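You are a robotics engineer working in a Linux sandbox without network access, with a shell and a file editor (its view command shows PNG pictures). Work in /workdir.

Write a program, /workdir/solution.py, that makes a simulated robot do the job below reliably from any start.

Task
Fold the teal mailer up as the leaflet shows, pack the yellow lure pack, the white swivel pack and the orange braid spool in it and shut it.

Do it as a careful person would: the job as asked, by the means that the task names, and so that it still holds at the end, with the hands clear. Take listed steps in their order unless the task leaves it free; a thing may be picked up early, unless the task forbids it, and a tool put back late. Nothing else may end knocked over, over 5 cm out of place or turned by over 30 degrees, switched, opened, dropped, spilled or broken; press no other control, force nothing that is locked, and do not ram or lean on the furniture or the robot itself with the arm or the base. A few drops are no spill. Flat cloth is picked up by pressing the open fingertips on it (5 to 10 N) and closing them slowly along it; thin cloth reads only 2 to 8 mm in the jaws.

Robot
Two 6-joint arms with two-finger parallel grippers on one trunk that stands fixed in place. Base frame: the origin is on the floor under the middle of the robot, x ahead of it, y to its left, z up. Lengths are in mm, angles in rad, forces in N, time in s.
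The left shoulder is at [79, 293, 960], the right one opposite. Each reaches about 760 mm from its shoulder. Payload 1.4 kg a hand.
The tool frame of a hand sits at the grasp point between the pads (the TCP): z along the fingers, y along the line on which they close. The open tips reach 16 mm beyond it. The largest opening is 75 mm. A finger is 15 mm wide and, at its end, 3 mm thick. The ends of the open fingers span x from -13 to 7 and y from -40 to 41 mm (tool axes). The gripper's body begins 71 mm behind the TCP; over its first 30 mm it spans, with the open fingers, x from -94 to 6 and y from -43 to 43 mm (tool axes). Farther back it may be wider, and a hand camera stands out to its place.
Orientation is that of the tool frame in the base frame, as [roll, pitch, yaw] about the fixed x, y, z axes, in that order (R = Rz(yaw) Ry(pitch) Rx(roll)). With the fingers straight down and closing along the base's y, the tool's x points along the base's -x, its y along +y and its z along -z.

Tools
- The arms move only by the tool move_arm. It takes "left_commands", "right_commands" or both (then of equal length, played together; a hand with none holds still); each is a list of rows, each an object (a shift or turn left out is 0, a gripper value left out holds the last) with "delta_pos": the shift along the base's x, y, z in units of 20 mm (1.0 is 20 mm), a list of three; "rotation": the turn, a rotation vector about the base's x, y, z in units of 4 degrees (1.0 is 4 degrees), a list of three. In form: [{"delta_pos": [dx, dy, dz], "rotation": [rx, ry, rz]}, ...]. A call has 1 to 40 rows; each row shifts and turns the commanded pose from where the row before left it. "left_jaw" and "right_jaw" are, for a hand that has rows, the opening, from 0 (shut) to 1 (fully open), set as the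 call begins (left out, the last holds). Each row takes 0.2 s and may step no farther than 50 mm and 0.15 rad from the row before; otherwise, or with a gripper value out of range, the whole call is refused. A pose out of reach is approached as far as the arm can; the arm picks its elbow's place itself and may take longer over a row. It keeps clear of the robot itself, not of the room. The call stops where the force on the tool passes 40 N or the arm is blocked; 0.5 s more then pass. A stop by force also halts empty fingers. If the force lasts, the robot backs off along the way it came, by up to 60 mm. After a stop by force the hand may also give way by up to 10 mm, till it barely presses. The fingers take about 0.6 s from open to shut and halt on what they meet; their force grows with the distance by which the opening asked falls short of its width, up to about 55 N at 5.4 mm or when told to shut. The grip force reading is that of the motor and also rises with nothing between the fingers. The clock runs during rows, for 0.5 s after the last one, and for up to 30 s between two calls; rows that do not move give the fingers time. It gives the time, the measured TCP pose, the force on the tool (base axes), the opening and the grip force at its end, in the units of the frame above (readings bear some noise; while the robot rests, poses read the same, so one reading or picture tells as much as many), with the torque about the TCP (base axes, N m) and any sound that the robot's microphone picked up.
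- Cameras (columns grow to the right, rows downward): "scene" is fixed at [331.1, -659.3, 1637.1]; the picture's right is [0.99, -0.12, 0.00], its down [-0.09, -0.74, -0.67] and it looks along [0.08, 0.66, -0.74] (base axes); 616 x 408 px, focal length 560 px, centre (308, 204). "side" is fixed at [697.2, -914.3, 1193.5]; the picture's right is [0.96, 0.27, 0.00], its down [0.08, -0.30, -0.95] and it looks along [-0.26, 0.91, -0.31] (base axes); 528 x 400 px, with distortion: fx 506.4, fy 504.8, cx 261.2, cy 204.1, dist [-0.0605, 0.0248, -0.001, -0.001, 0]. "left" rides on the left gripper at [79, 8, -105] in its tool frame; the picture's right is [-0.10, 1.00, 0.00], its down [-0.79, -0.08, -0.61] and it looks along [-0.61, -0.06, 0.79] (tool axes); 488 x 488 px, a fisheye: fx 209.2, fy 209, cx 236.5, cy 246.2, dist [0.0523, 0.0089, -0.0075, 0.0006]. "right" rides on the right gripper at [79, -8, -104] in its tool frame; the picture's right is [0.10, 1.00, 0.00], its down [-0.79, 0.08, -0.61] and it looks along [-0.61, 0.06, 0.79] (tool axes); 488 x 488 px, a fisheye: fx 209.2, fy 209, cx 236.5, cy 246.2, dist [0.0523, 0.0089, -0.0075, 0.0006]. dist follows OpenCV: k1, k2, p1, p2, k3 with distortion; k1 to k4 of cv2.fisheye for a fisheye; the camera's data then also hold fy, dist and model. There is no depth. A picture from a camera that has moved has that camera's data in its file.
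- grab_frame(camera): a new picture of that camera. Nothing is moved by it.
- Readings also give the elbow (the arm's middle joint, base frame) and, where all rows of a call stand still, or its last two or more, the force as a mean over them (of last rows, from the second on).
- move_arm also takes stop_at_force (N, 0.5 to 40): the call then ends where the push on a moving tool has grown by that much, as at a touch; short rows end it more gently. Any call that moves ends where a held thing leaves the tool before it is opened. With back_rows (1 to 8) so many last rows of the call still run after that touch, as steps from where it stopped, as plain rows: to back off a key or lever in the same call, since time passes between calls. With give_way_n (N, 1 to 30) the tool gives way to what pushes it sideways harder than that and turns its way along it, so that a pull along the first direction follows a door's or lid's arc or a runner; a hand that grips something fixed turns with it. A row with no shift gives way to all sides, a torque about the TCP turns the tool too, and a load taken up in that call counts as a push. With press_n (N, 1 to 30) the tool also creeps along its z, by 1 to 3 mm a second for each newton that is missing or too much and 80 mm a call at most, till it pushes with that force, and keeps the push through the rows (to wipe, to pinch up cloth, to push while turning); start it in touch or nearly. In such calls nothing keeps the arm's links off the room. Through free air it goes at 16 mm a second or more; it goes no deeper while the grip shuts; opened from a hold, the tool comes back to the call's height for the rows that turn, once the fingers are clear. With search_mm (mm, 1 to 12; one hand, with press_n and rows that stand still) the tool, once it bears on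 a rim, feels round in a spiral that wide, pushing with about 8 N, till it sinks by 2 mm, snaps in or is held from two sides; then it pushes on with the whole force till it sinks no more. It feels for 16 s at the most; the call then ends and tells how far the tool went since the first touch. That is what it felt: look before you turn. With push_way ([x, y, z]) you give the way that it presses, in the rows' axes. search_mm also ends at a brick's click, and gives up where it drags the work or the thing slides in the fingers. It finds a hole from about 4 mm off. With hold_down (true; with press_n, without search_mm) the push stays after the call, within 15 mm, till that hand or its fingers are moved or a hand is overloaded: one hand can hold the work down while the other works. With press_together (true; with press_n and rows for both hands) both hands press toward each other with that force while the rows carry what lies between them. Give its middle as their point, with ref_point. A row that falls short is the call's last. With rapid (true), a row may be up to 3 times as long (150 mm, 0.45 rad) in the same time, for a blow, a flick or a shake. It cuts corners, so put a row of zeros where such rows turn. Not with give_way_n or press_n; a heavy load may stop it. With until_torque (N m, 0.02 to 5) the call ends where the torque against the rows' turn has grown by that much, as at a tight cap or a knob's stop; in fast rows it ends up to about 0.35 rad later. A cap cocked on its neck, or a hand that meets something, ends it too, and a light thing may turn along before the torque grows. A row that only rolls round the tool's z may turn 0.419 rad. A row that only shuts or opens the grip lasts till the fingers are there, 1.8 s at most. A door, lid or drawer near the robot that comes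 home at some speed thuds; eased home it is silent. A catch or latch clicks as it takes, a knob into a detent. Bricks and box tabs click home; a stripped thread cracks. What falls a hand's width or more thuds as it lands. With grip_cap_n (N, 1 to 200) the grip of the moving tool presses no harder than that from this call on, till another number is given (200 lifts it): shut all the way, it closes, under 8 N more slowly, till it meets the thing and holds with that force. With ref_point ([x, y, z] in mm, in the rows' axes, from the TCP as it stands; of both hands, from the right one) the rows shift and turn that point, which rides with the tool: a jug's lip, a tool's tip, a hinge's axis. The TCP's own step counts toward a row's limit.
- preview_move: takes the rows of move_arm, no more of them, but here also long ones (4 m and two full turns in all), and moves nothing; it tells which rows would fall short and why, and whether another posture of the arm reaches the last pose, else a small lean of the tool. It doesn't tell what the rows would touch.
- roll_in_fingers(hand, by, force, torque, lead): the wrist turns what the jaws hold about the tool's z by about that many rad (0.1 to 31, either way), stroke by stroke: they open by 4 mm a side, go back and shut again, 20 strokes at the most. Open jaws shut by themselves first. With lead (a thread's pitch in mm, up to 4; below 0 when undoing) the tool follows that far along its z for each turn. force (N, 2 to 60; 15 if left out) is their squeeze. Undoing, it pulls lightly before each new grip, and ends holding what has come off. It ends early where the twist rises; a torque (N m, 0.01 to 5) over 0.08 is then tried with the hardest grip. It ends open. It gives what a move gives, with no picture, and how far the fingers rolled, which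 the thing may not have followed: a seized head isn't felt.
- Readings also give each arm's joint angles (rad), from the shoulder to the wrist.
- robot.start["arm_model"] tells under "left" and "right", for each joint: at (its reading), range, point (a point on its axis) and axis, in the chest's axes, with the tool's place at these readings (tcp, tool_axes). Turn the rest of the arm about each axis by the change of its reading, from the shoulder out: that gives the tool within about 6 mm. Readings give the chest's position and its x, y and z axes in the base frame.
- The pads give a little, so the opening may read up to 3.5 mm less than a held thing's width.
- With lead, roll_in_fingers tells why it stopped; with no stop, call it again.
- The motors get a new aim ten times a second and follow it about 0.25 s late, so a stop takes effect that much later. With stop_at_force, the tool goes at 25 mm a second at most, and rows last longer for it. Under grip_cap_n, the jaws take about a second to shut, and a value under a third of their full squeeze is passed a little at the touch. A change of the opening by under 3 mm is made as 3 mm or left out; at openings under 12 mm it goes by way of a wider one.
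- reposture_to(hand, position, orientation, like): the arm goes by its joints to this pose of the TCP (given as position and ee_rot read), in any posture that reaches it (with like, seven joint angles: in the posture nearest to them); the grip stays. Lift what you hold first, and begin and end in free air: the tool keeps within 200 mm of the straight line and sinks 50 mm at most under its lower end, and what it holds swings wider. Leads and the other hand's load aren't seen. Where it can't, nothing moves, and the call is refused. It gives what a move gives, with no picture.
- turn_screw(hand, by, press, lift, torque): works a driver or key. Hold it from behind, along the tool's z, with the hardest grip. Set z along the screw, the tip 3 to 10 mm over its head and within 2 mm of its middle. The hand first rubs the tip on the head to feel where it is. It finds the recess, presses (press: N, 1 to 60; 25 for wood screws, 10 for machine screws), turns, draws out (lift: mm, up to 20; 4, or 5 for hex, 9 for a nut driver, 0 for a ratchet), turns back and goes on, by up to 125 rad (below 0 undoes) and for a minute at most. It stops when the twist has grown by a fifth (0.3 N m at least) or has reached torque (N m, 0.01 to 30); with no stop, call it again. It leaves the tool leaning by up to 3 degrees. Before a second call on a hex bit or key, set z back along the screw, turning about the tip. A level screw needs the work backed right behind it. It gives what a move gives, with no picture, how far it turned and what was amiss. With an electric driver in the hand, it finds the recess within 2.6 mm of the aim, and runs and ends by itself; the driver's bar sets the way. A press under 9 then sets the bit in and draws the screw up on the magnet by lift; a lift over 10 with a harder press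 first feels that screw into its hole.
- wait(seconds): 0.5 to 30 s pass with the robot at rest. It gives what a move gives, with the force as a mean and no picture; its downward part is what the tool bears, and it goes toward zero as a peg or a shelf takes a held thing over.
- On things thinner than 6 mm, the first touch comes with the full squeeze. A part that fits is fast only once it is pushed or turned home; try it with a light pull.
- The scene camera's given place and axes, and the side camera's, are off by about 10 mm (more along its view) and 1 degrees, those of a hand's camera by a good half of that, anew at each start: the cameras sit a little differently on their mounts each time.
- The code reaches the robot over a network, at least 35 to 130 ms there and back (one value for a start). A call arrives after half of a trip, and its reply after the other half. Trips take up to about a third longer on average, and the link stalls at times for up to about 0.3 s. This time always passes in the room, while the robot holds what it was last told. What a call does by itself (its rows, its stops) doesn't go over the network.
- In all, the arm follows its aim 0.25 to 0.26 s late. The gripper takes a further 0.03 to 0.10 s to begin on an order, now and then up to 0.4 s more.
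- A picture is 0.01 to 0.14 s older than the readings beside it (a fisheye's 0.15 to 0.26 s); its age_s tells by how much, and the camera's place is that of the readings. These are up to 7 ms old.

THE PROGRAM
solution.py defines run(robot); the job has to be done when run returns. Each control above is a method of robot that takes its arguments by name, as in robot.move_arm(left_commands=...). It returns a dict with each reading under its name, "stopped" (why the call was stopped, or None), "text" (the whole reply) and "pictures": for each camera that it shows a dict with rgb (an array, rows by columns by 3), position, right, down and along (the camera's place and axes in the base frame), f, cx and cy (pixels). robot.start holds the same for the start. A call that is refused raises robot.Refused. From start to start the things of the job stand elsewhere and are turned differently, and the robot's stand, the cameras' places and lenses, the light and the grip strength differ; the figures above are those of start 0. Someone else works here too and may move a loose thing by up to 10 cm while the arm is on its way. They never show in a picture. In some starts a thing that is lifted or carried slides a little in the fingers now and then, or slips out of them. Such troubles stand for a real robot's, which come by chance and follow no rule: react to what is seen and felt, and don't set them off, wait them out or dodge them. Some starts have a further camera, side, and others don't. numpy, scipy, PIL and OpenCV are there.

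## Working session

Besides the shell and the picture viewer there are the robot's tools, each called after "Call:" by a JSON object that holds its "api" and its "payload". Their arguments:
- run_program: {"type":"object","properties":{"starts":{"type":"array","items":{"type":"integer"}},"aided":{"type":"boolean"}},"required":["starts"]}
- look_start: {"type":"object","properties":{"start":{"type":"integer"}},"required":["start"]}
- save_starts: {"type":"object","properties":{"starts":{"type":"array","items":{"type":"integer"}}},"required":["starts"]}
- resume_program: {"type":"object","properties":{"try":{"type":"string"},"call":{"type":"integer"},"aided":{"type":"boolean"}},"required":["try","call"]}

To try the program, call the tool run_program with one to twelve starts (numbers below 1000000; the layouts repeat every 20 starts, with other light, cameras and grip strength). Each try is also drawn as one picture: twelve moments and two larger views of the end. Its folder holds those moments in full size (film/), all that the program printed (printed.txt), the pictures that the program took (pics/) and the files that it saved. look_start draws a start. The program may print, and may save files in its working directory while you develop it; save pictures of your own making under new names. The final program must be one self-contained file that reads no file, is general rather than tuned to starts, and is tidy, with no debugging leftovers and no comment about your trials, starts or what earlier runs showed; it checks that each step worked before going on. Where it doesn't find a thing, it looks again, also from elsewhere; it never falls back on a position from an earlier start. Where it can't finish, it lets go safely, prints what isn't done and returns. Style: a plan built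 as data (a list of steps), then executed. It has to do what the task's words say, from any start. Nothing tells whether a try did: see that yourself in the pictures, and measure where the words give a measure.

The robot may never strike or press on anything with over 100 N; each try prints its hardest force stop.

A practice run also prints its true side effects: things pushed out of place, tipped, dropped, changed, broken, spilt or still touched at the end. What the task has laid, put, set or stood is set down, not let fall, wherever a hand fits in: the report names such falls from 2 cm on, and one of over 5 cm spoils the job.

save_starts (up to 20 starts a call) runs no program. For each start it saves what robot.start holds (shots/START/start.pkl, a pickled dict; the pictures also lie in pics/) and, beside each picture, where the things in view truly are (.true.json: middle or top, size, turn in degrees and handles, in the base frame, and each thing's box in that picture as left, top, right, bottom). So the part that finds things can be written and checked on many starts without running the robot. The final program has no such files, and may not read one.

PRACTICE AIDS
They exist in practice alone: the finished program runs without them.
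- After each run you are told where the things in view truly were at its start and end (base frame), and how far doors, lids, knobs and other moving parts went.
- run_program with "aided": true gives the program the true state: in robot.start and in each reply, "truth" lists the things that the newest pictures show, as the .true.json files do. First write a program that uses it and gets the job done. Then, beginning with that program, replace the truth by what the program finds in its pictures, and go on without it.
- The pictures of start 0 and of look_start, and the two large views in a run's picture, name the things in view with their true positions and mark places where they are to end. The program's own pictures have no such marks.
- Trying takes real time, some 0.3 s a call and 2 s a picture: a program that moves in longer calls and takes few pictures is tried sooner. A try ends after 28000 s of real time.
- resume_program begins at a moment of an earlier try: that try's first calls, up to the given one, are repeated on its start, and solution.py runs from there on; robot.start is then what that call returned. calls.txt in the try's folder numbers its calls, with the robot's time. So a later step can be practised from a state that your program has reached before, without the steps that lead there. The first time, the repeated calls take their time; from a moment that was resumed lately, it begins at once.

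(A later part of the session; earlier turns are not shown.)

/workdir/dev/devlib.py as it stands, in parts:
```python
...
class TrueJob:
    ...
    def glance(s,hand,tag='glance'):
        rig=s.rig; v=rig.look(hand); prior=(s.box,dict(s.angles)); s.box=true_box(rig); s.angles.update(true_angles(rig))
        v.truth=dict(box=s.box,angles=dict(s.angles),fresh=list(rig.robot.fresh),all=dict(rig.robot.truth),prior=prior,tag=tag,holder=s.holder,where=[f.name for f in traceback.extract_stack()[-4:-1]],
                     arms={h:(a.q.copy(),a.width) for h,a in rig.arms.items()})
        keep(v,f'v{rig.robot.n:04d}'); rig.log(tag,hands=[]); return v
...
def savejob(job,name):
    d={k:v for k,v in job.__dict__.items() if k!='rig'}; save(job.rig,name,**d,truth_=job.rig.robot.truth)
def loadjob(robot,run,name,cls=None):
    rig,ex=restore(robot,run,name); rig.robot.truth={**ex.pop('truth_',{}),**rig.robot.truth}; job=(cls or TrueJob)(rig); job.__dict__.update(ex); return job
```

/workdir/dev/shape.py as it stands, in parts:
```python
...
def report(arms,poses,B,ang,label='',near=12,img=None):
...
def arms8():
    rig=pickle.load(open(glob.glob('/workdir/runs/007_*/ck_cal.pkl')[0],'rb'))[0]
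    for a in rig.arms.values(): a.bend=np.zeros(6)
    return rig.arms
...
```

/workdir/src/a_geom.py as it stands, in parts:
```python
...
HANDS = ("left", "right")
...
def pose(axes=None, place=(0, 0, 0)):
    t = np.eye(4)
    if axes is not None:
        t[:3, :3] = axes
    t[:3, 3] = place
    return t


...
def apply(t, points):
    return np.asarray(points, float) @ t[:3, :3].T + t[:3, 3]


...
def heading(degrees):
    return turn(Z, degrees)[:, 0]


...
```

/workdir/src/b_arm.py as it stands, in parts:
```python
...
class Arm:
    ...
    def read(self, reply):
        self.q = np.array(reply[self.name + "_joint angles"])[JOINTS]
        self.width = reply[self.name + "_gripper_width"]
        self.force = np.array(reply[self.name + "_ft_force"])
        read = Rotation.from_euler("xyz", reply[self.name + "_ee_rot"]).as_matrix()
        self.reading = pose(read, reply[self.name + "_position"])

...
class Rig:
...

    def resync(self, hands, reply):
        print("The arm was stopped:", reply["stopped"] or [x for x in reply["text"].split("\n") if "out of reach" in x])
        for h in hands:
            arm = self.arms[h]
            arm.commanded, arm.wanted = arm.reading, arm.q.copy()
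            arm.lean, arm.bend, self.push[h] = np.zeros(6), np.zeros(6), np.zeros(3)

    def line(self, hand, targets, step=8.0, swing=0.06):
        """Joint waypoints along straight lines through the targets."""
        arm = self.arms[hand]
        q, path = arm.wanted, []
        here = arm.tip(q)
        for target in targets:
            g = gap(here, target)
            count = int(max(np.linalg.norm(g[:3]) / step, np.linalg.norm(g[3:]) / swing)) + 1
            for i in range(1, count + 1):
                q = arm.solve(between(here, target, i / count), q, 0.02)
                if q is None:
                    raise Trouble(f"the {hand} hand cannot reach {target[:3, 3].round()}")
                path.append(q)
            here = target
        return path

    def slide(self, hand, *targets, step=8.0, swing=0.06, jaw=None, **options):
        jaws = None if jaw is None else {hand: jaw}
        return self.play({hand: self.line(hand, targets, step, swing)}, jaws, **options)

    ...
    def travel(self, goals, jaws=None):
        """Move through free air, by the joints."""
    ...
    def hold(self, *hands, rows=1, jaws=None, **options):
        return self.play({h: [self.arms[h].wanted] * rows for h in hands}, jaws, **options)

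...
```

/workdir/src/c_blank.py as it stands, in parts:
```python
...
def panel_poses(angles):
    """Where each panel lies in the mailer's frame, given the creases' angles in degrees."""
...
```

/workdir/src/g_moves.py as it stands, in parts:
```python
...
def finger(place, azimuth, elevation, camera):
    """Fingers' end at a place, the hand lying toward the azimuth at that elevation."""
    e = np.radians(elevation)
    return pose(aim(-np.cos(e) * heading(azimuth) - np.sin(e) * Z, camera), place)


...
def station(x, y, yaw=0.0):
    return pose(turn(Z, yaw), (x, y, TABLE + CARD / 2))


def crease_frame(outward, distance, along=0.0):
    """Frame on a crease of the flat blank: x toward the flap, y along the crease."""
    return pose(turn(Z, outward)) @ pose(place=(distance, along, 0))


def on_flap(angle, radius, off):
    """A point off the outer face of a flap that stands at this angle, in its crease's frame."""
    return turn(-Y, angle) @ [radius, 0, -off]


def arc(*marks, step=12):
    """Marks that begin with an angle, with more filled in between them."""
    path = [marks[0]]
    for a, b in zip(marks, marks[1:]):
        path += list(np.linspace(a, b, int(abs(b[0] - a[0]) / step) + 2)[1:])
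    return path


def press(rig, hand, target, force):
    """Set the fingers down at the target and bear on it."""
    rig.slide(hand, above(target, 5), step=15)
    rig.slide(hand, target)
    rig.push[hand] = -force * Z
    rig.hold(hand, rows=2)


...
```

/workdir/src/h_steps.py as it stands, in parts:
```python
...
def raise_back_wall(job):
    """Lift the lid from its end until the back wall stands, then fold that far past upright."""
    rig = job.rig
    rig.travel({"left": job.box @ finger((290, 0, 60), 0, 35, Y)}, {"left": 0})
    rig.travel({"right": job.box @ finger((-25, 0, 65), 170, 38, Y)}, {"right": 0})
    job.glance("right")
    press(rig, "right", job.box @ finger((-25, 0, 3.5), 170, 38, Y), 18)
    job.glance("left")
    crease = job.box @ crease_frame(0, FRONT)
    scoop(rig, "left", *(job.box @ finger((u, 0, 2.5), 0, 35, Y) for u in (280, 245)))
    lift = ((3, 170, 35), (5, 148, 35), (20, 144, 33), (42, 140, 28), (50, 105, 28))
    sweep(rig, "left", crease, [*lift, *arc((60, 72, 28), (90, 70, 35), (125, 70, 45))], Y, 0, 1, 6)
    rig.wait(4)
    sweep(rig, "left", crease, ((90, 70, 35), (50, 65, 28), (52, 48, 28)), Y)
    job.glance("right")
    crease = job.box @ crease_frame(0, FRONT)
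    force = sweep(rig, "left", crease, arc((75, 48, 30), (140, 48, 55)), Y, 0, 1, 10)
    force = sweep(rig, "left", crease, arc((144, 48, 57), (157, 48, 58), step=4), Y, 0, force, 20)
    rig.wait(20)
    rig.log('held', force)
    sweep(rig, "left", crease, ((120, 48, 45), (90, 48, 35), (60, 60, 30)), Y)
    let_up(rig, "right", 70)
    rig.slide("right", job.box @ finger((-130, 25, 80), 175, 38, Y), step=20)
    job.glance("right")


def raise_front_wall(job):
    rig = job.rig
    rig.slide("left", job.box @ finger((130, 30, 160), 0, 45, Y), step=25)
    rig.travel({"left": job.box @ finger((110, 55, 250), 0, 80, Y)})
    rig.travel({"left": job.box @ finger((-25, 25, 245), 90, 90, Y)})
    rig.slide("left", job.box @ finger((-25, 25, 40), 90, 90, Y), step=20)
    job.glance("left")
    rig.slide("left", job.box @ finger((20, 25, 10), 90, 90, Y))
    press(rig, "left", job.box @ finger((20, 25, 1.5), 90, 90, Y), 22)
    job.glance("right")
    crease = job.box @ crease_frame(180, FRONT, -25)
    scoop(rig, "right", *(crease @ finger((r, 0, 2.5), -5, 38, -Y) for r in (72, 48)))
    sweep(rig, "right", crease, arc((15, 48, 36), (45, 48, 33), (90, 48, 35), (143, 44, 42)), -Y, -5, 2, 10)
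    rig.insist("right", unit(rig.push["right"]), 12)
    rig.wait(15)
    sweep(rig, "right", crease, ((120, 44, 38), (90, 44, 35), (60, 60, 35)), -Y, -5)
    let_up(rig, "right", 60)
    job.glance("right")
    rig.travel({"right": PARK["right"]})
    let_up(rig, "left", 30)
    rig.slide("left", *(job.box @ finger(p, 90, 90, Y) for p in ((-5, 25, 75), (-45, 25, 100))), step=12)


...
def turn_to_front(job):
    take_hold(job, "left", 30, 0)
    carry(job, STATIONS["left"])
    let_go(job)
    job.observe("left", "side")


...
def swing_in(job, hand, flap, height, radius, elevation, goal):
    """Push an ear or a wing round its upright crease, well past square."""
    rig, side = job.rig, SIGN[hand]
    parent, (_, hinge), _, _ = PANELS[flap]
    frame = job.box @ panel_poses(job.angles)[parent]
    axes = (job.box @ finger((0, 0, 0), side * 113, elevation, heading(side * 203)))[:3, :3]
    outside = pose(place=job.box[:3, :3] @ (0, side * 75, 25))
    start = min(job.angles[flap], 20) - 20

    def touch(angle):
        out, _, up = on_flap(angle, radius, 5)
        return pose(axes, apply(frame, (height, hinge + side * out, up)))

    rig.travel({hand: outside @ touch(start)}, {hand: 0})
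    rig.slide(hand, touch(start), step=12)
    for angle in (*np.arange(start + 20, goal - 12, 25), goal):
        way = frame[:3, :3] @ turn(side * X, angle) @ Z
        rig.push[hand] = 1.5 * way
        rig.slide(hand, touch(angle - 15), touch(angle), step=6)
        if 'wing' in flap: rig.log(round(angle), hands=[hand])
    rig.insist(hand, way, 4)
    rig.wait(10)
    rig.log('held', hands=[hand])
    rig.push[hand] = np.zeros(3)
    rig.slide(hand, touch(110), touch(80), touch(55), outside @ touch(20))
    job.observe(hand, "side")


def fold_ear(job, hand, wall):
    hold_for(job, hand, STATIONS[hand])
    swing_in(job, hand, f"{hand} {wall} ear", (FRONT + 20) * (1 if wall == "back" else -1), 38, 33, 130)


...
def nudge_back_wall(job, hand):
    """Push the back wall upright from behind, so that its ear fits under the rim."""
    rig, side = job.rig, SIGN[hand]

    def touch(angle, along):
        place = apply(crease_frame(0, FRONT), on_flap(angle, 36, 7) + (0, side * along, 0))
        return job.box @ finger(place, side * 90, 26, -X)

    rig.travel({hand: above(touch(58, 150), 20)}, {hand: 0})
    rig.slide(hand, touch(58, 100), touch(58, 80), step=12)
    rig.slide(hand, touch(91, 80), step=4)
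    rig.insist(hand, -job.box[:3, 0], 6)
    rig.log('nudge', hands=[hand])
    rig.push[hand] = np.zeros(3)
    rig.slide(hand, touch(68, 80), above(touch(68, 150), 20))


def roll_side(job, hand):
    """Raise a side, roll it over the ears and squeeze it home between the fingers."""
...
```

```bash
cd /workdir && python - <<'E'
s=open('src/h_steps.py').read()
old=s[s.index('    rig.travel({"left": job.box @ finger((110, 55, 250), 0, 80, Y)})'):s.index('    job.glance("right")\n    crease = job.box @ crease_frame(180, FRONT, -25)')]
new='''    for place, azimuth in (((110, 55, 250), 60), ((-25, 35, 235), 90)):
        rig.travel({"left": job.box @ finger(place, azimuth, 70, Y)})
    rig.slide("left", *(job.box @ finger((-25, 25, z), 90, 85, Y) for z in (150, 50)), step=20)
    job.glance("left")
    rig.slide("left", job.box @ finger((20, 25, 10), 180, 86, Y))
    press(rig, "left", job.box @ finger((20, 25, 1.5), 180, 86, Y), 22)
'''
s=s.replace(old,new)
s=s.replace('finger(p, 90, 90, Y) for p in ((-5, 25, 75), (-45, 25, 100))','finger(p, 180, 86, Y) for p in ((-5, 25, 75), (-45, 25, 100))')
open('src/h_steps.py','w').write(s)
E
cat > solution.py <<'E'
import sys; sys.path.insert(0,'/workdir/dev')
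from devlib import *
def run(robot):
    job=loadjob(robot,45,'back')
    raise_front_wall(job); savejob(job,'walls'); turn_to_front(job); savejob(job,'turned')
    for h in HANDS:
        for w in ('front','back'): fold_ear(job,h,w)
    savejob(job,'ears')
    roll_side(job,'right'); savejob(job,'right'); roll_side(job,'left'); savejob(job,'left')
E
```

```text
(no output)
```

Call:
{"api": "resume_program", "payload": {"try": "045_start8", "call": 239, "aided": true}}

```text
start 8: the program ran to its end; ended at 858 s after 277 calls; force stops 0; side effects: order front is still touched; picture: runs/046_start8/film.png
truly, at the start (base frame, mm): teal mailer middle [347.0, 160.0, 741.0], turned -90.0 degrees; yellow lure pack middle [494.0, -191.0, 762.0], turned -89.0 degrees; teal mailer inside top [351.0, 160.0, 743.0], turned -90.0 degrees; white swivel pack middle [354.0, -203.0, 761.0], turned -89.0 degrees; orange braid spool middle [426.0, -172.0, 761.0], turned -89.0 degrees; teal mailer right inner wall middle [348.0, -27.0, 741.0], turned to 0.0 degrees (shut 90.0, open 0.0); teal mailer front wall middle [264.0, 160.0, 741.0], turned to 0.0 degrees (shut 90.0, open 0.0); teal mailer right wall top middle [348.0, 5.0, 741.0], turned to 0.0 degrees (shut 90.0, open 0.0); order board middle [426.0, -192.0, 746.0], turned -89.0 degrees; teal mailer right front ear middle [266.0, 46.0, 741.0], turned to -0.0 degrees (shut 90.0, open 0.0); teal mailer right outer wall middle [348.0, 37.0, 741.0], turned to -0.0 degrees (shut 90.0, open 0.0); teal mailer back wall middle [430.0, 160.0, 741.0], turned to -0.0 degrees (shut 90.0, open 0.0); teal mailer left front ear middle [265.0, 273.0, 741.0], turned to -0.0 degrees (shut 90.0, open 0.0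); teal mailer left outer wall middle [347.0, 282.0, 741.0], turned to -0.0 degrees (shut 90.0, open 0.0); teal mailer right back ear middle [429.0, 47.0, 741.0], turned to 0.0 degrees (shut 90.0, open 0.0); teal mailer left wall top middle [346.0, 315.0, 741.0], turned to 0.0 degrees (shut 90.0, open 0.0)
truly, at the end (base frame, mm): teal mailer middle [423.0, 129.0, 742.0], turned -91.0 degrees; yellow lure pack middle [494.0, -191.0, 762.0], turned -89.0 degrees; teal mailer inside top [427.0, 129.0, 743.0], turned -91.0 degrees; white swivel pack middle [354.0, -203.0, 761.0], turned -89.0 degrees; orange braid spool middle [426.0, -172.0, 761.0], turned -89.0 degrees; teal mailer right front ear middle [391.0, 38.0, 770.0], turned to 84.8 degrees (shut 90.0, open 0.0); teal mailer front wall middle [369.0, 130.0, 770.0], turned to 88.7 degrees (shut 90.0, open 0.0); teal mailer right inner wall middle [422.0, 22.0, 799.0], turned to 60.2 degrees (shut 90.0, open 0.0); teal mailer right outer wall middle [422.0, 15.0, 762.0], turned to 44.1 degrees (shut 90.0, open 0.0); teal mailer right wall top middle [421.0, -5.0, 785.0], turned to 53.7 degrees (shut 90.0, open 0.0); teal mailer back wall middle [481.0, 129.0, 771.0], turned to 83.3 degrees (shut 90.0, open 0.0); teal mailer right back ear middle [494.0, 20.0, 767.0], turned to -39.4 degrees (shut 90.0, open 0.0); teal mailer left lid wing middle [499.0, 232.0, 850.0], turned to 0.2 degrees (shut 90.0, open 0.0); teal mailer tuck flap middle [511.0, 128.0, 926.0], turned to 15.4 degrees (shut 90.0, open 0.0); teal mailer right lid wing middle [497.0, 25.0, 850.0], turned to -1.2 degrees (shut 90.0, open 0.0); teal mailer left front ear middle [394.0, 222.0, 770.0], turned to 85.3 degrees (shut 90.0, open 0.0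)
truly, parts that move: teal mailer right inner wall turns from 90 (shut) to 0 (open) degrees: 0 at the start, 0 to 111.5 on the way, 60.2 at the end; teal mailer front wall turns from 90 (shut) to 0 (open) degrees: 0 at the start, 0 to 139.3 on the way, 88.7 at the end; teal mailer right wall top turns from 90 (shut) to 0 (open) degrees: 0 at the start, 0 to 99.4 on the way, 53.7 at the end; teal mailer right front ear turns from 90 (shut) to 0 (open) degrees: -0 at the start, -9.3 to 142.9 on the way, 84.8 at the end; teal mailer right outer wall turns from 90 (shut) to 0 (open) degrees: -0 at the start, -1 to 90.5 on the way, 44.1 at the end; teal mailer back wall turns from 90 (shut) to 0 (open) degrees: -0 at the start, -0 to 156.2 on the way, 83.3 at the end; teal mailer left front ear turns from 90 (shut) to 0 (open) degrees: -0 at the start, -9.3 to 143.6 on the way, 85.3 at the end; teal mailer left outer wall turns from 90 (shut) to 0 (open) degrees: -0 at the start, -0 to 1.5 on the way, 0.1 at the end
glance box 374,163,0 102 B=93 F=14 LBE=-35 lid=-8 tuck=15
glance box 374,163,0 102 B=90 RBE=-35
glance box 374,164,0 102 F=83
CHECKPOINT walls call 286
glance box 374,164,0 102 
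side box 420,130,0 0 B=86
CHECKPOINT turned call 303
glance box 420,130,0 0 
side box 419,130,1 0 B=85 F=89
held l -27,67,19 m -5,-3,-1 w0 f 2,1,-1 box 419,130,1 0 LFE=144
side box 419,130,1 0 LFE=85
side box 419,130,0 0 
held l 25,66,22 m 0,-3,-1 w0 f 0,0,1 box 419,131,1 0 
side box 419,131,1 0 
glance box 424,203,0 -1 F=83
side box 425,203,1 -2 F=88
held r -25,-65,22 m -4,5,0 w0 f 0,-2,1 box 425,203,1 -2 RFE=143
side box 425,203,1 -2 RFE=85
side box 425,203,1 -2 
held r 28,-65,29 m 3,5,5 w0 f -2,-2,0 box 425,203,1 -2 
side box 425,203,1 -2 
CHECKPOINT ears call 392
side box 425,203,1 -2 
nudge r 57,-92,25 m 0,-9,-10 w0 f 3,-1,-1 box 427,204,1 -1 RBE=-86 RLW=-1
under r -2,-209,1 m 1,-4,-4 w0 f -2,-4,2 box 425,208,1 -1 RBE=-47 RIW=2 ROW=4 RWT=2
glance box 425,208,1 0 B=83 RBE=-61 RFE=90 RIW=10 ROW=90 RWT=12
over r 2,-71,47 m 0,2,-1 w58 f -1,-1,3 box 425,208,1 0 RWT=83
down r 1,-69,5 m 0,4,-5 w54 f -2,-3,3 box 425,208,1 0 RIW=28 RWT=99
The arm was stopped: stopped in row 1 (right hand): the held thing left the tool; the commanded pose is now the measured one
shut r 1,-91,6 m 3,0,-2 w8 f 2,4,0 box 426,209,1 0 RIW=112 RWT=69
rim r -2,-91,61 m -3,0,-3 w0 f 0,-2,22 box 425,208,1 0 RBE=-47 RFE=86 RIW=64 ROW=51 RWT=56
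side box 425,208,0 0 RIW=60 RWT=54
CHECKPOINT right call 445
glance box 448,122,0 0 F=76 RBE=-45 RFE=85
side box 429,129,0 -1 F=87 ROW=44
under l 28,201,21 m 22,0,17 w0 f 1,3,-1 box 423,129,1 -1 F=89 LBE=-30
glance box 423,129,1 -1 
over l 15,73,57 m 15,0,10 w58 f 0,1,-2 box 423,129,1 -1 
down l -2,80,10 m -3,7,1 w54 f 1,0,1 box 423,129,1 -1 
shut l -9,87,7 m -9,-3,-2 w3 f 2,2,0 box 423,129,1 -1 LFE=92
rim l -65,108,34 m -65,18,-28 w0 f 0,0,0 box 423,129,1 -1 LFE=85 RBE=-39
side box 423,129,1 -1 
CHECKPOINT left call 516
```

```bash
cd /workdir && cat > tmp/pi.py <<'E'
import sys; sys.path.insert(0,'/workdir/dev')
from shape import *
arms=arms8()
for hand in HANDS:
 for dB in ((0,0,0),(10,10*SIGN[hand]*-1,3),(10,-10*SIGN[hand],-3)):
  side=SIGN[hand]; B=STATIONS[hand]@station(*dB)@pose(place=(0,0,-741.45))
  for a,az,el in ((-55,78,33),(-55,70,33),(-55,78,45),(-40,93,33)):
    ang={'front':89,'back':85,'lid':-8,'tuck':15,f'{hand} back ear':a+20,f'{hand} front ear':85}
    frame=B@panel_poses(ang)['back']; out,_,up=on_flap(a,38,5)
    axes=(B@finger((0,0,0),side*az,el,heading(side*(az+90))))[:3,:3]
    p=pose(axes,apply(frame,(74,side*(EAR+out),up)))
    report(arms,{hand:(p,0)},B,ang,f'{hand} {dB} {a} {az} {el}',near=25)
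    report(arms,{hand:(pose(place=B[:3,:3]@(60*heading(side*az)+25*Z))@p,0)},B,ang,f'   out',near=25)
E
python tmp/pi.py
```

```text
left (0, 0, 0) -55 78 33: left UNREACHABLE tab 22 XMAX 630 left back ear=1 |
   out: left UNREACHABLE tab 47 XMAX 643 |
left (0, 0, 0) -55 70 33: left UNREACHABLE tab 21 XMAX 640 left back ear=4 |
   out: left UNREACHABLE tab 47 XMAX 661 |
left (0, 0, 0) -55 78 45: left UNREACHABLE tab 24 left back ear=1 left wing=19 |
   out: left UNREACHABLE tab 49 XMAX 641 |
left (0, 0, 0) -40 93 33: l[j3 0.36 el 0.9] tab 22 XMAX 633 left back ear=1 |
   out: left UNREACHABLE tab 47 |
left (10, -10, 3) -55 78 33: left UNREACHABLE tab 22 XMAX 631 left back ear=1 |
   out: left UNREACHABLE tab 46 XMAX 640 |
left (10, -10, 3) -55 70 33: left UNREACHABLE tab 22 XMAX 639 left back ear=4 |
   out: left UNREACHABLE tab 46 XMAX 657 |
left (10, -10, 3) -55 78 45: left UNREACHABLE tab 24 left back ear=1 left wing=20 |
   out: left UNREACHABLE tab 50 XMAX 639 |
left (10, -10, 3) -40 93 33: l[j3 0.51 el 1.0] tab 22 left back ear=1 |
   out: l[j3 0.16 el 0.8] tab 47 |
left (10, -10, -3) -55 78 33: left UNREACHABLE tab 22 XMAX 649 left back ear=2 |
   out: left UNREACHABLE tab 47 XMAX 664 |
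left (10, -10, -3) -55 70 33: left UNREACHABLE tab 22 XMAX 663 left back ear=4 |
   out: left UNREACHABLE tab 47 XMAX 686 |
left (10, -10, -3) -55 78 45: left UNREACHABLE tab 24 XMAX 647 left back ear=1 left wing=20 |
   out: left UNREACHABLE tab 49 XMAX 662 |
left (10, -10, -3) -40 93 33: l[j3 0.16 el 0.5] tab 22 XMAX 657 left back ear=1 |
   out: left UNREACHABLE tab 47 |
right (0, 0, 0) -55 78 33: right UNREACHABLE tab 22 XMAX 630 right back ear=2 |
   out: right UNREACHABLE tab 46 XMAX 643 |
right (0, 0, 0) -55 70 33: right UNREACHABLE tab 22 XMAX 641 right back ear=4 |
   out: right UNREACHABLE tab 47 XMAX 661 |
right (0, 0, 0) -55 78 45: right UNREACHABLE tab 24 right back ear=2 right wing=19 |
   out: right UNREACHABLE tab 50 XMAX 641 |
right (0, 0, 0) -40 93 33: r[j4 0.70 el 1.1] tab 22 right back ear=1 |
   out: r[j4 0.65 el 1.3] tab 47 BOARD 24 |
right (10, 10, 3) -55 78 33: right UNREACHABLE tab 21 XMAX 649 right back ear=1 |
   out: right UNREACHABLE tab 47 XMAX 664 |
right (10, 10, 3) -55 70 33: right UNREACHABLE tab 22 XMAX 664 right back ear=4 |
   out: right UNREACHABLE tab 47 XMAX 687 |
right (10, 10, 3) -55 78 45: right UNREACHABLE tab 24 XMAX 647 right back ear=1 right wing=19 |
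   out: right UNREACHABLE tab 50 XMAX 662 |
right (10, 10, 3) -40 93 33: r[j1 0.64 el 0.7] tab 22 XMAX 649 right back ear=1 |
   out: r[j4 0.63 el 1.0] tab 47 XMAX 653 |
right (10, 10, -3) -55 78 33: right UNREACHABLE tab 22 XMAX 631 right back ear=1 |
   out: right UNREACHABLE tab 47 XMAX 640 |
right (10, 10, -3) -55 70 33: right UNREACHABLE tab 22 XMAX 639 right back ear=4 |
   out: right UNREACHABLE tab 47 XMAX 657 |
right (10, 10, -3) -55 78 45: right UNREACHABLE tab 24 right back ear=1 right wing=20 |
   out: right UNREACHABLE tab 49 XMAX 639 |
right (10, 10, -3) -40 93 33: r[j4 0.74 el 1.1] tab 22 right back ear=1 |
   out: r[j4 0.68 el 1.3] tab 47 |
```

```bash
cd /workdir && python - <<'E'
s=open('src/h_steps.py').read()
s=s.replace('arc((144, 48, 57), (157, 48, 58), step=4)','arc((144, 48, 57), (152, 48, 58), step=4)')
s=s.replace('''    def touch(angle):
        out, _, up = on_flap(angle, radius, 5)''','''    def touch(angle, reach=radius):
        out, _, up = on_flap(angle, reach, 5)''')
s=s.replace('''    rig.travel({hand: outside @ touch(start)}, {hand: 0})
    rig.slide(hand, touch(start), step=12)''','''    rig.travel({hand: outside @ touch(start, 50)}, {hand: 0})
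    rig.slide(hand, touch(start, 62), touch(start), step=12)''')
open('src/h_steps.py','w').write(s)
E
cat > solution.py <<'E'
import sys; sys.path.insert(0,'/workdir/dev')
from devlib import *
def run(robot):
    job=loadjob(robot,44,'started')
    raise_back_wall(job)
    raise_front_wall(job); savejob(job,'walls'); turn_to_front(job); savejob(job,'turned')
    for h in HANDS:
        for w in ('front','back'): fold_ear(job,h,w)
    savejob(job,'ears')
    roll_side(job,'right'); savejob(job,'right'); roll_side(job,'left'); savejob(job,'left')
E
```

```text
(no output)
```

Call:
{"api": "resume_program", "payload": {"try": "044_start8", "call": 176, "aided": true}}

```text
start 8: the program ran to its end; ended at 857 s after 337 calls; force stops 0; side effects: order front is still touched; picture: runs/047_start8/film.png
truly, at the start (base frame, mm): teal mailer middle [347.0, 160.0, 741.0], turned -90.0 degrees; yellow lure pack middle [494.0, -191.0, 762.0], turned -89.0 degrees; teal mailer inside top [351.0, 160.0, 743.0], turned -90.0 degrees; white swivel pack middle [354.0, -203.0, 761.0], turned -89.0 degrees; orange braid spool middle [426.0, -172.0, 761.0], turned -89.0 degrees; teal mailer right inner wall middle [348.0, -27.0, 741.0], turned to 0.0 degrees (shut 90.0, open 0.0); teal mailer front wall middle [264.0, 160.0, 741.0], turned to 0.0 degrees (shut 90.0, open 0.0); teal mailer right wall top middle [348.0, 5.0, 741.0], turned to 0.0 degrees (shut 90.0, open 0.0); order board middle [426.0, -192.0, 746.0], turned -89.0 degrees; teal mailer right front ear middle [266.0, 46.0, 741.0], turned to -0.0 degrees (shut 90.0, open 0.0); teal mailer right outer wall middle [348.0, 37.0, 741.0], turned to -0.0 degrees (shut 90.0, open 0.0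); teal mailer back wall middle [430.0, 160.0, 741.0], turned to -0.0 degrees (shut 90.0, open 0.0); teal mailer left front ear middle [265.0, 273.0, 741.0], turned to -0.0 degrees (shut 90.0, open 0.0); teal mailer left outer wall middle [347.0, 282.0, 741.0], turned to -0.0 degrees (shut 90.0, open 0.0); teal mailer right back ear middle [429.0, 47.0, 741.0], turned to 0.0 degrees (shut 90.0, open 0.0); teal mailer left wall top middle [346.0, 315.0, 741.0], turned to 0.0 degrees (shut 90.0, open 0.0)
truly, at the end (base frame, mm): teal mailer middle [422.0, 129.0, 742.0], turned -91.0 degrees; yellow lure pack middle [494.0, -191.0, 762.0], turned -89.0 degrees; teal mailer inside top [426.0, 129.0, 743.0], turned -91.0 degrees; white swivel pack middle [354.0, -203.0, 761.0], turned -89.0 degrees; orange braid spool middle [426.0, -172.0, 761.0], turned -89.0 degrees; teal mailer right front ear middle [390.0, 38.0, 770.0], turned to 84.5 degrees (shut 90.0, open 0.0); teal mailer front wall middle [368.0, 130.0, 770.0], turned to 89.0 degrees (shut 90.0, open 0.0); teal mailer right inner wall middle [421.0, 19.0, 800.0], turned to 60.5 degrees (shut 90.0, open 0.0); teal mailer right outer wall middle [421.0, 15.0, 761.0], turned to 42.5 degrees (shut 90.0, open 0.0); teal mailer right wall top middle [420.0, -6.0, 784.0], turned to 50.8 degrees (shut 90.0, open 0.0); teal mailer right back ear middle [455.0, 34.0, 772.0], turned to 78.4 degrees (shut 90.0, open 0.0); teal mailer back wall middle [480.0, 129.0, 770.0], turned to 82.5 degrees (shut 90.0, open 0.0); teal mailer left lid wing middle [493.0, 232.0, 852.0], turned to 0.2 degrees (shut 90.0, open 0.0); teal mailer tuck flap middle [495.0, 128.0, 928.0], turned to 17.6 degrees (shut 90.0, open 0.0);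 teal mailer right lid wing middle [490.0, 25.0, 852.0], turned to -0.3 degrees (shut 90.0, open 0.0); teal mailer lid middle [491.0, 129.0, 851.0], turned to -0.8 degrees (shut 90.0, open 0.0)
truly, parts that move: teal mailer right inner wall turns from 90 (shut) to 0 (open) degrees: 0 at the start, 0 to 111.6 on the way, 60.5 at the end; teal mailer front wall turns from 90 (shut) to 0 (open) degrees: 0 at the start, 0 to 140 on the way, 89 at the end; teal mailer right wall top turns from 90 (shut) to 0 (open) degrees: 0 at the start, 0 to 90.6 on the way, 50.8 at the end; teal mailer right front ear turns from 90 (shut) to 0 (open) degrees: -0 at the start, -10.7 to 142.3 on the way, 84.5 at the end; teal mailer right outer wall turns from 90 (shut) to 0 (open) degrees: -0 at the start, -0.6 to 90.4 on the way, 42.5 at the end; teal mailer back wall turns from 90 (shut) to 0 (open) degrees: -0 at the start, -0 to 146.4 on the way, 82.5 at the end; teal mailer left front ear turns from 90 (shut) to 0 (open) degrees: -0 at the start, -10.7 to 140.3 on the way, 83.3 at the end; teal mailer left outer wall turns from 90 (shut) to 0 (open) degrees: -0 at the start, -0 to 2.3 on the way, 0.3 at the end
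glance box 373,165,1 103 F=14 tuck=17
glance box 373,165,0 103 
glance box 373,165,0 103 B=65 tuck=19
held 12.60392326511037 l 13,2,27 m -1,2,1 w0 f 6,1,12 box 373,165,0 103 B=146 LBE=-28 lid=-7 RBE=-28
glance box 373,165,0 103 B=87 LBE=-13 lid=-0 RBE=-13
glance box 373,165,0 103 
glance box 373,165,0 103 
glance box 373,165,0 103 F=83
CHECKPOINT walls call 278
glance box 373,165,0 103 B=85
side box 424,131,0 0 B=82
CHECKPOINT turned call 295
glance box 424,131,0 0 
side box 424,131,1 0 B=81 F=89
held l -27,68,17 m -5,-2,-3 w0 f 2,2,0 box 424,131,1 0 LFE=140
side box 424,131,1 0 LFE=83
side box 424,131,1 0 
held l 26,70,22 m 0,0,-4 w0 f -1,2,1 box 424,131,1 0 B=78 LBE=126
side box 424,131,1 0 
glance box 425,204,0 -1 F=84 LBE=75
side box 429,203,1 -2 F=88
held r -26,-65,23 m -5,5,2 w0 f 0,-2,1 box 429,203,1 -2 RFE=142
side box 429,203,1 -2 RFE=84
side box 429,203,1 -2 
held r 28,-68,28 m 1,3,1 w0 f -2,-3,2 box 429,203,1 -1 B=74 RBE=133
side box 429,203,1 -2 
CHECKPOINT ears call 385
side box 429,203,1 -2 
nudge r 61,-82,29 m 0,-1,-7 w0 f 3,1,-2 box 429,203,3 -2 t3 B=87 F=91 RBE=78
under r -2,-207,1 m -1,-3,-3 w0 f 0,-2,2 box 427,207,1 -1 B=85 F=88 RIW=2 ROW=5 RWT=2
glance box 428,207,1 -1 RBE=90 RFE=90 RIW=11 ROW=90 RWT=14
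over r 1,-72,48 m 0,1,0 w58 f -1,-3,3 box 428,207,0 -1 B=82 RIW=22 RWT=71
down r -1,-69,5 m -2,4,-4 w54 f -2,-3,3 box 428,207,1 -1 B=83 RIW=45 RWT=85
The arm was stopped: stopped in row 2 (right hand): the held thing left the tool; the commanded pose is now the measured one
shut r 1,-92,7 m 2,0,-2 w8 f 4,5,-1 box 428,209,1 -1 RIW=112 RWT=68
rim r -2,-93,62 m -2,-4,-2 w0 f -1,0,22 box 428,207,1 -1 RBE=82 RFE=85 RIW=68 ROW=50 RWT=51
side box 428,207,0 -1 RIW=61
CHECKPOINT right call 440
glance box 443,122,0 0 B=82 F=75 RBE=79
side box 430,126,0 -1 B=80 F=87 ROW=42
under l 29,199,20 m 21,1,17 w0 f 2,2,-1 box 422,129,1 -1 F=89
glance box 422,129,1 -1 
over l 13,75,58 m 13,2,10 w58 f -1,0,-1 box 422,129,0 -1 LBE=71
down l 0,84,12 m 0,11,3 w54 f 0,0,1 box 422,129,0 -1 B=86 LBE=60 RBE=81
shut l -10,88,6 m -10,-1,-2 w3 f 2,0,1 box 422,129,1 -1 LFE=91
rim l -65,108,33 m -66,19,-29 w0 f 0,1,0 box 422,129,1 -1 LFE=83 RBE=78
side box 422,129,1 -1 B=82
CHECKPOINT left call 513
```

```bash
cd /workdir && NEAR=8 ONLY=roll_side python dev/clear.py 47 440 513 | cut -c1-260 | head -50; ls runs/047_start8/film
```

```text
441 roll_side:261 hold_for:193 carry:166 | l.fing-front=0@4/12
449 roll_side:261 hold_for:197 take_hold:154 | r.fing-front=7@6/6
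455 roll_side:261 hold_for:197 take_hold:156 | r.fing-front=3@2/4 r.fing-right inner=0@3/4
456 roll_side:261 hold_for:197 take_hold:157 | r.fing-front=3@0/3 r.fing-right inner=3@0/3
458 roll_side:261 hold_for:200 carry:166 | r.fing-front=0@1/6 r.fing-right inner=2@0/6
463 run:10 roll_side:279 | r.fing-front=0@1/2 r.fing-right inner=6@0/2
472 run:10 roll_side:281 | r.fing-front=0@1/2 r.fing-right inner=5@2/2
479 run:10 roll_side:287 move:273 | l.fing-left back ear=7@5/5
481 run:10 roll_side:291 move:273 | l.fing-left back ear=7@1/3 l.fing-left front ear=4@3/3
482 run:10 roll_side:291 move:273 | l.fing-left front ear=1@2/3 l.fing-left back ear=8@3/3
483 run:10 roll_side:291 move:273 | l.fing-left back ear=7@3/3 l.fing-left front ear=0@3/3
484 run:10 roll_side:291 move:273 | l.fing-left back ear=7@3/3 l.fing-left front ear=0@0/3
485 run:10 roll_side:294 | l.fing-left back ear=3@12/12 l.fing-left front ear=1@1/12
489 run:10 roll_side:299 | l.fing-left front ear=0@1/1
491 run:10 roll_side:299 | l.fing-left front ear=0@1/2 l.bar-left front ear=8@1/2
493 run:10 roll_side:299 | l.fing-left front ear=0@0/2 l.bar-left front ear=8@0/2
495 run:10 roll_side:299 | l.fing-left front ear=0@0/2 l.bar-left front ear=8@2/2
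497 run:10 roll_side:303 let_up:54 | l.fing-left back ear=4@0/7 l.fing-left front ear=8@3/7
00_304s.png
01_338s.png
02_357s.png
03_411s.png
04_456s.png
05_512s.png
06_540s.png
07_608s.png
08_679s.png
09_754s.png
10_794s.png
11_857s.png
```

View /workdir/runs/047_start8/film.png

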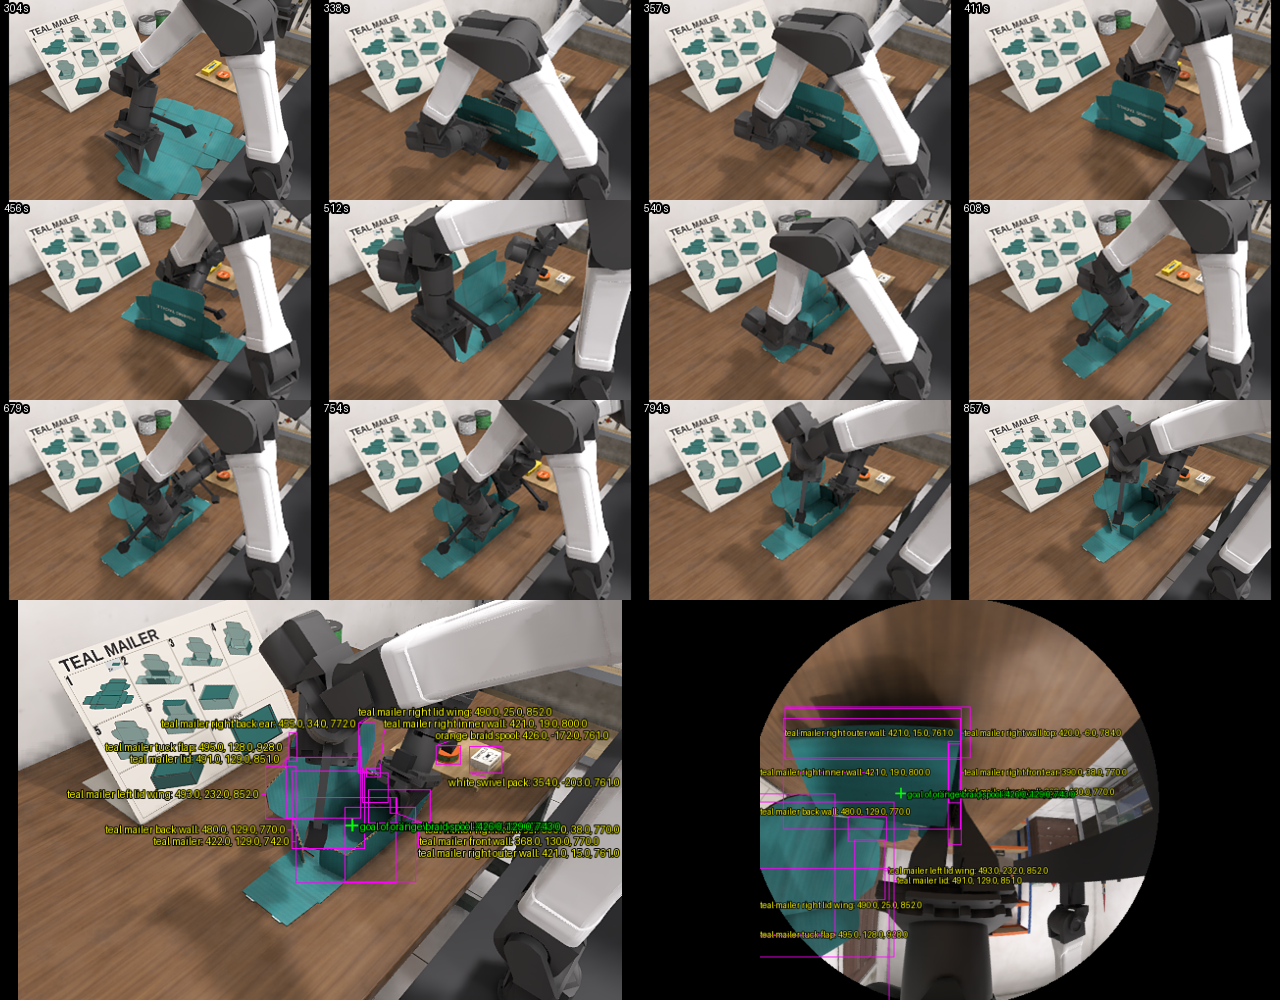

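```bash
cd /workdir && python - <<'E'
s=open('src/b_arm.py').read()
old=s[s.index('    def resync(self, hands, reply):'):s.index('    def line(self, hand, targets')]
new='''    def resync(self, moving, reply):
        """A stop sets both hands' aims to where they are; a resting hand is told its aim again."""
        self.stop = reply["stopped"] or "out of reach"
        print("The arm was stopped:", self.stop)
        for h, arm in self.arms.items():
            if h in moving:
                arm.wanted, arm.lean = arm.q.copy(), np.zeros(6)
                arm.bend, self.push[h] = np.zeros(6), np.zeros(3)
            if h in moving or reply["stopped"]:
                arm.commanded = arm.reading
        for h in HANDS:
            if h not in moving and reply["stopped"]:
                self.hold(h, rows=2)

'''
s=s.replace(old,new)
open('src/b_arm.py','w').write(s)
s=open('src/h_steps.py').read()
s=s.replace('arc((144, 48, 57), (152, 48, 58), step=4)','arc((144, 48, 57), (158, 48, 58), step=4)')
s=s.replace('''    rig.slide(hand, touch(91, 80), step=4)
''','''    rig.slide(hand, touch(74, 80), step=4)
    rig.push[hand] = -1.5 * Z - job.box[:3, 0]
    rig.slide(hand, touch(91, 80), step=4)
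''')
open('src/h_steps.py','w').write(s)
E
grep -n "out of reach" -r runs/*/printed.txt | head -5
```

```text
runs/006_start6/printed.txt:1:The arm was stopped: ["left hand out of reach, approached as far as the arm can: row 16 (row 16: the arm would meet the robot's body; short by 9.0 mm and 0.087 rad)"]
runs/006_start6/printed.txt:2:The arm was stopped: ["right hand out of reach, approached as far as the arm can: row 21 (row 21: the arm would meet the robot's body; short by 14.0 mm and 0.035 rad)"]
runs/006_start8/printed.txt:1:The arm was stopped: ["left hand out of reach, approached as far as the arm can: row 4 (row 4: the arm would meet the robot's body; short by 3.0 mm and 0.052 rad)"]
runs/006_start8/printed.txt:2:The arm was stopped: ["right hand out of reach, approached as far as the arm can: row 20 (row 20: the arm would meet the robot's body; short by 6.0 mm and 0.105 rad)"]
runs/006_start8/printed.txt:3:The arm was stopped: ["right hand out of reach, approached as far as the arm can: row 16 (row 16: the arm would meet the robot's body; short by 8.0 mm and 0.052 rad)"]
```

Call:
{"api": "resume_program", "payload": {"try": "044_start8", "call": 176, "aided": true}}

```text
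start 8: the program ran to its end; ended at 859 s after 339 calls; force stops 0; side effects: order front is still touched; picture: runs/048_start8/film.png
truly, at the start (base frame, mm): teal mailer middle [347.0, 160.0, 741.0], turned -90.0 degrees; yellow lure pack middle [494.0, -191.0, 762.0], turned -89.0 degrees; teal mailer inside top [351.0, 160.0, 743.0], turned -90.0 degrees; white swivel pack middle [354.0, -203.0, 761.0], turned -89.0 degrees; orange braid spool middle [426.0, -172.0, 761.0], turned -89.0 degrees; teal mailer right inner wall middle [348.0, -27.0, 741.0], turned to 0.0 degrees (shut 90.0, open 0.0); teal mailer front wall middle [264.0, 160.0, 741.0], turned to 0.0 degrees (shut 90.0, open 0.0); teal mailer right wall top middle [348.0, 5.0, 741.0], turned to 0.0 degrees (shut 90.0, open 0.0); order board middle [426.0, -192.0, 746.0], turned -89.0 degrees; teal mailer right front ear middle [266.0, 46.0, 741.0], turned to -0.0 degrees (shut 90.0, open 0.0); teal mailer right outer wall middle [348.0, 37.0, 741.0], turned to -0.0 degrees (shut 90.0, open 0.0); teal mailer back wall middle [430.0, 160.0, 741.0], turned to -0.0 degrees (shut 90.0, open 0.0); teal mailer left front ear middle [265.0, 273.0, 741.0], turned to -0.0 degrees (shut 90.0, open 0.0); teal mailer left outer wall middle [347.0, 282.0, 741.0], turned to -0.0 degrees (shut 90.0, open 0.0); teal mailer right back ear middle [429.0, 47.0, 741.0], turned to 0.0 degrees (shut 90.0, open 0.0); teal mailer left wall top middle [346.0, 315.0, 741.0], turned to 0.0 degrees (shut 90.0, open 0.0)
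truly, at the end (base frame, mm): teal mailer middle [422.0, 123.0, 742.0], turned -90.0 degrees; yellow lure pack middle [494.0, -191.0, 762.0], turned -89.0 degrees; teal mailer inside top [426.0, 123.0, 743.0], turned -90.0 degrees; white swivel pack middle [354.0, -203.0, 761.0], turned -89.0 degrees; orange braid spool middle [426.0, -172.0, 761.0], turned -89.0 degrees; teal mailer right front ear middle [391.0, 31.0, 769.0], turned to 85.1 degrees (shut 90.0, open 0.0); teal mailer front wall middle [368.0, 123.0, 770.0], turned to 89.4 degrees (shut 90.0, open 0.0); teal mailer right inner wall middle [421.0, 15.0, 797.0], turned to 60.8 degrees (shut 90.0, open 0.0); teal mailer right outer wall middle [421.0, 8.0, 761.0], turned to 43.2 degrees (shut 90.0, open 0.0); teal mailer right wall top middle [421.0, -12.0, 785.0], turned to 56.5 degrees (shut 90.0, open 0.0); teal mailer right back ear middle [455.0, 29.0, 771.0], turned to 79.7 degrees (shut 90.0, open 0.0); teal mailer back wall middle [479.0, 123.0, 771.0], turned to 84.4 degrees (shut 90.0, open 0.0); teal mailer left lid wing middle [497.0, 226.0, 850.0], turned to 0.2 degrees (shut 90.0, open 0.0); teal mailer left wall top middle [423.0, 213.0, 801.0], turned to 69.7 degrees (shut 90.0, open 0.0); teal mailer right lid wing middle [495.0, 19.0, 850.0], turned to -0.4 degrees (shut 90.0, open 0.0); teal mailer left front ear middle [392.0, 213.0, 769.0], turned to 89.5 degrees (shut 90.0, open 0.0)
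truly, parts that move: teal mailer right inner wall turns from 90 (shut) to 0 (open) degrees: 0 at the start, 0 to 112.9 on the way, 60.8 at the end; teal mailer front wall turns from 90 (shut) to 0 (open) degrees: 0 at the start, 0 to 140.1 on the way, 89.4 at the end; teal mailer right wall top turns from 90 (shut) to 0 (open) degrees: 0 at the start, 0 to 97.8 on the way, 56.5 at the end; teal mailer right front ear turns from 90 (shut) to 0 (open) degrees: -0 at the start, -10.9 to 140.2 on the way, 85.1 at the end; teal mailer right outer wall turns from 90 (shut) to 0 (open) degrees: -0 at the start, -0.4 to 90.4 on the way, 43.2 at the end; teal mailer back wall turns from 90 (shut) to 0 (open) degrees: -0 at the start, -0 to 158.3 on the way, 84.4 at the end; teal mailer left front ear turns from 90 (shut) to 0 (open) degrees: -0 at the start, -10.9 to 142.9 on the way, 89.5 at the end; teal mailer left outer wall turns from 90 (shut) to 0 (open) degrees: -0 at the start, -0 to 90.4 on the way, 89.8 at the end
glance box 373,165,1 103 F=14 tuck=17
glance box 373,165,0 103 
glance box 374,165,0 102 B=66 tuck=20
held 19.390943375052846 l 11,4,17 m -1,5,-4 w0 f 6,0,16 box 374,164,0 102 B=158 LBE=-70 lid=-24 RBE=-70 tuck=16
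glance box 374,164,0 102 B=95 LBE=-39 lid=-10 RBE=-39
glance box 374,164,0 102 
glance box 374,164,0 102 B=89
glance box 373,165,0 102 F=83
CHECKPOINT walls call 286
glance box 373,165,0 102 
side box 420,129,0 0 B=85
CHECKPOINT turned call 303
glance box 420,129,0 0 
side box 419,129,1 0 F=89
held l -28,67,19 m -6,-2,-1 w0 f 2,1,-1 box 419,129,1 0 LFE=142
side box 419,129,1 0 LFE=84
side box 419,129,1 0 
held l 23,68,22 m 0,-2,-2 w0 f -2,0,0 box 419,129,1 0 B=83 LBE=129
side box 419,129,1 0 
glance box 426,202,0 -1 F=84 LBE=76
side box 426,202,1 -2 F=88
held r -24,-66,24 m -3,4,2 w0 f -1,-2,1 box 426,202,1 -2 RFE=140
side box 426,202,1 -2 RFE=83
side box 426,202,1 -2 
held r 28,-68,28 m 2,2,4 w0 f -2,-3,1 box 426,202,1 -2 B=80 RBE=132
side box 426,202,1 -2 
CHECKPOINT ears call 390
side box 426,202,1 -2 
nudge r 61,-84,25 m 0,-3,-11 w0 f 5,2,-2 box 426,202,1 -2 B=93 RBE=78
under r -5,-208,0 m -2,-5,-5 w0 f -3,-4,3 box 426,205,1 -1 RIW=2 ROW=4 RWT=2
glance box 426,205,1 -1 RBE=90 RFE=90 RIW=11 ROW=90 RWT=14
over r 0,-73,46 m -1,0,-2 w58 f -2,-1,2 box 426,205,1 -1 B=85 RWT=85
down r 0,-70,6 m -2,2,-4 w54 f -1,-3,2 box 426,205,1 -1 RIW=34 ROW=89 RWT=97
The arm was stopped: stopped in row 2 (right hand): the held thing left the tool; the commanded pose is now the measured one
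The arm was stopped: stopped in row 2 (right hand): the held thing left the tool; the commanded pose is now the measured one
shut r 0,-91,7 m 2,-1,-1 w8 f 3,5,0 box 427,206,1 -1 RIW=113 ROW=90 RWT=67
rim r -4,-90,61 m -4,0,-3 w0 f -1,0,20 box 427,205,0 -1 RBE=84 RFE=86 RIW=66 ROW=51 RWT=54
side box 427,205,1 -1 B=87 RIW=61
CHECKPOINT right call 449
glance box 421,129,0 0 F=84 RFE=83 ROW=50
side box 422,127,1 0 F=88 RBE=81 ROW=43 RWT=57
under l -2,209,2 m 2,3,-2 w0 f 2,3,-1 box 422,122,0 -1 LIW=2 LOW=4 LWT=2 RFE=85
glance box 422,123,0 -1 LBE=90 LFE=90 LIW=11 LOW=90 LWT=12
over l -2,72,49 m -2,-1,2 w58 f -1,1,1 box 422,123,0 -1 LIW=15 LWT=76 RBE=78
down l -1,67,8 m -1,-6,-1 w54 f -1,0,2 box 422,123,0 -1 B=84 LIW=40 LWT=89
shut l -2,89,6 m -1,-1,-3 w8 f 3,-2,0 box 422,123,0 -1 LIW=110 LWT=70 RBE=80
rim l -3,91,61 m -4,0,-2 w0 f -1,1,21 box 422,123,0 -1 LIW=108
side box 422,123,1 0 
CHECKPOINT left call 515
```

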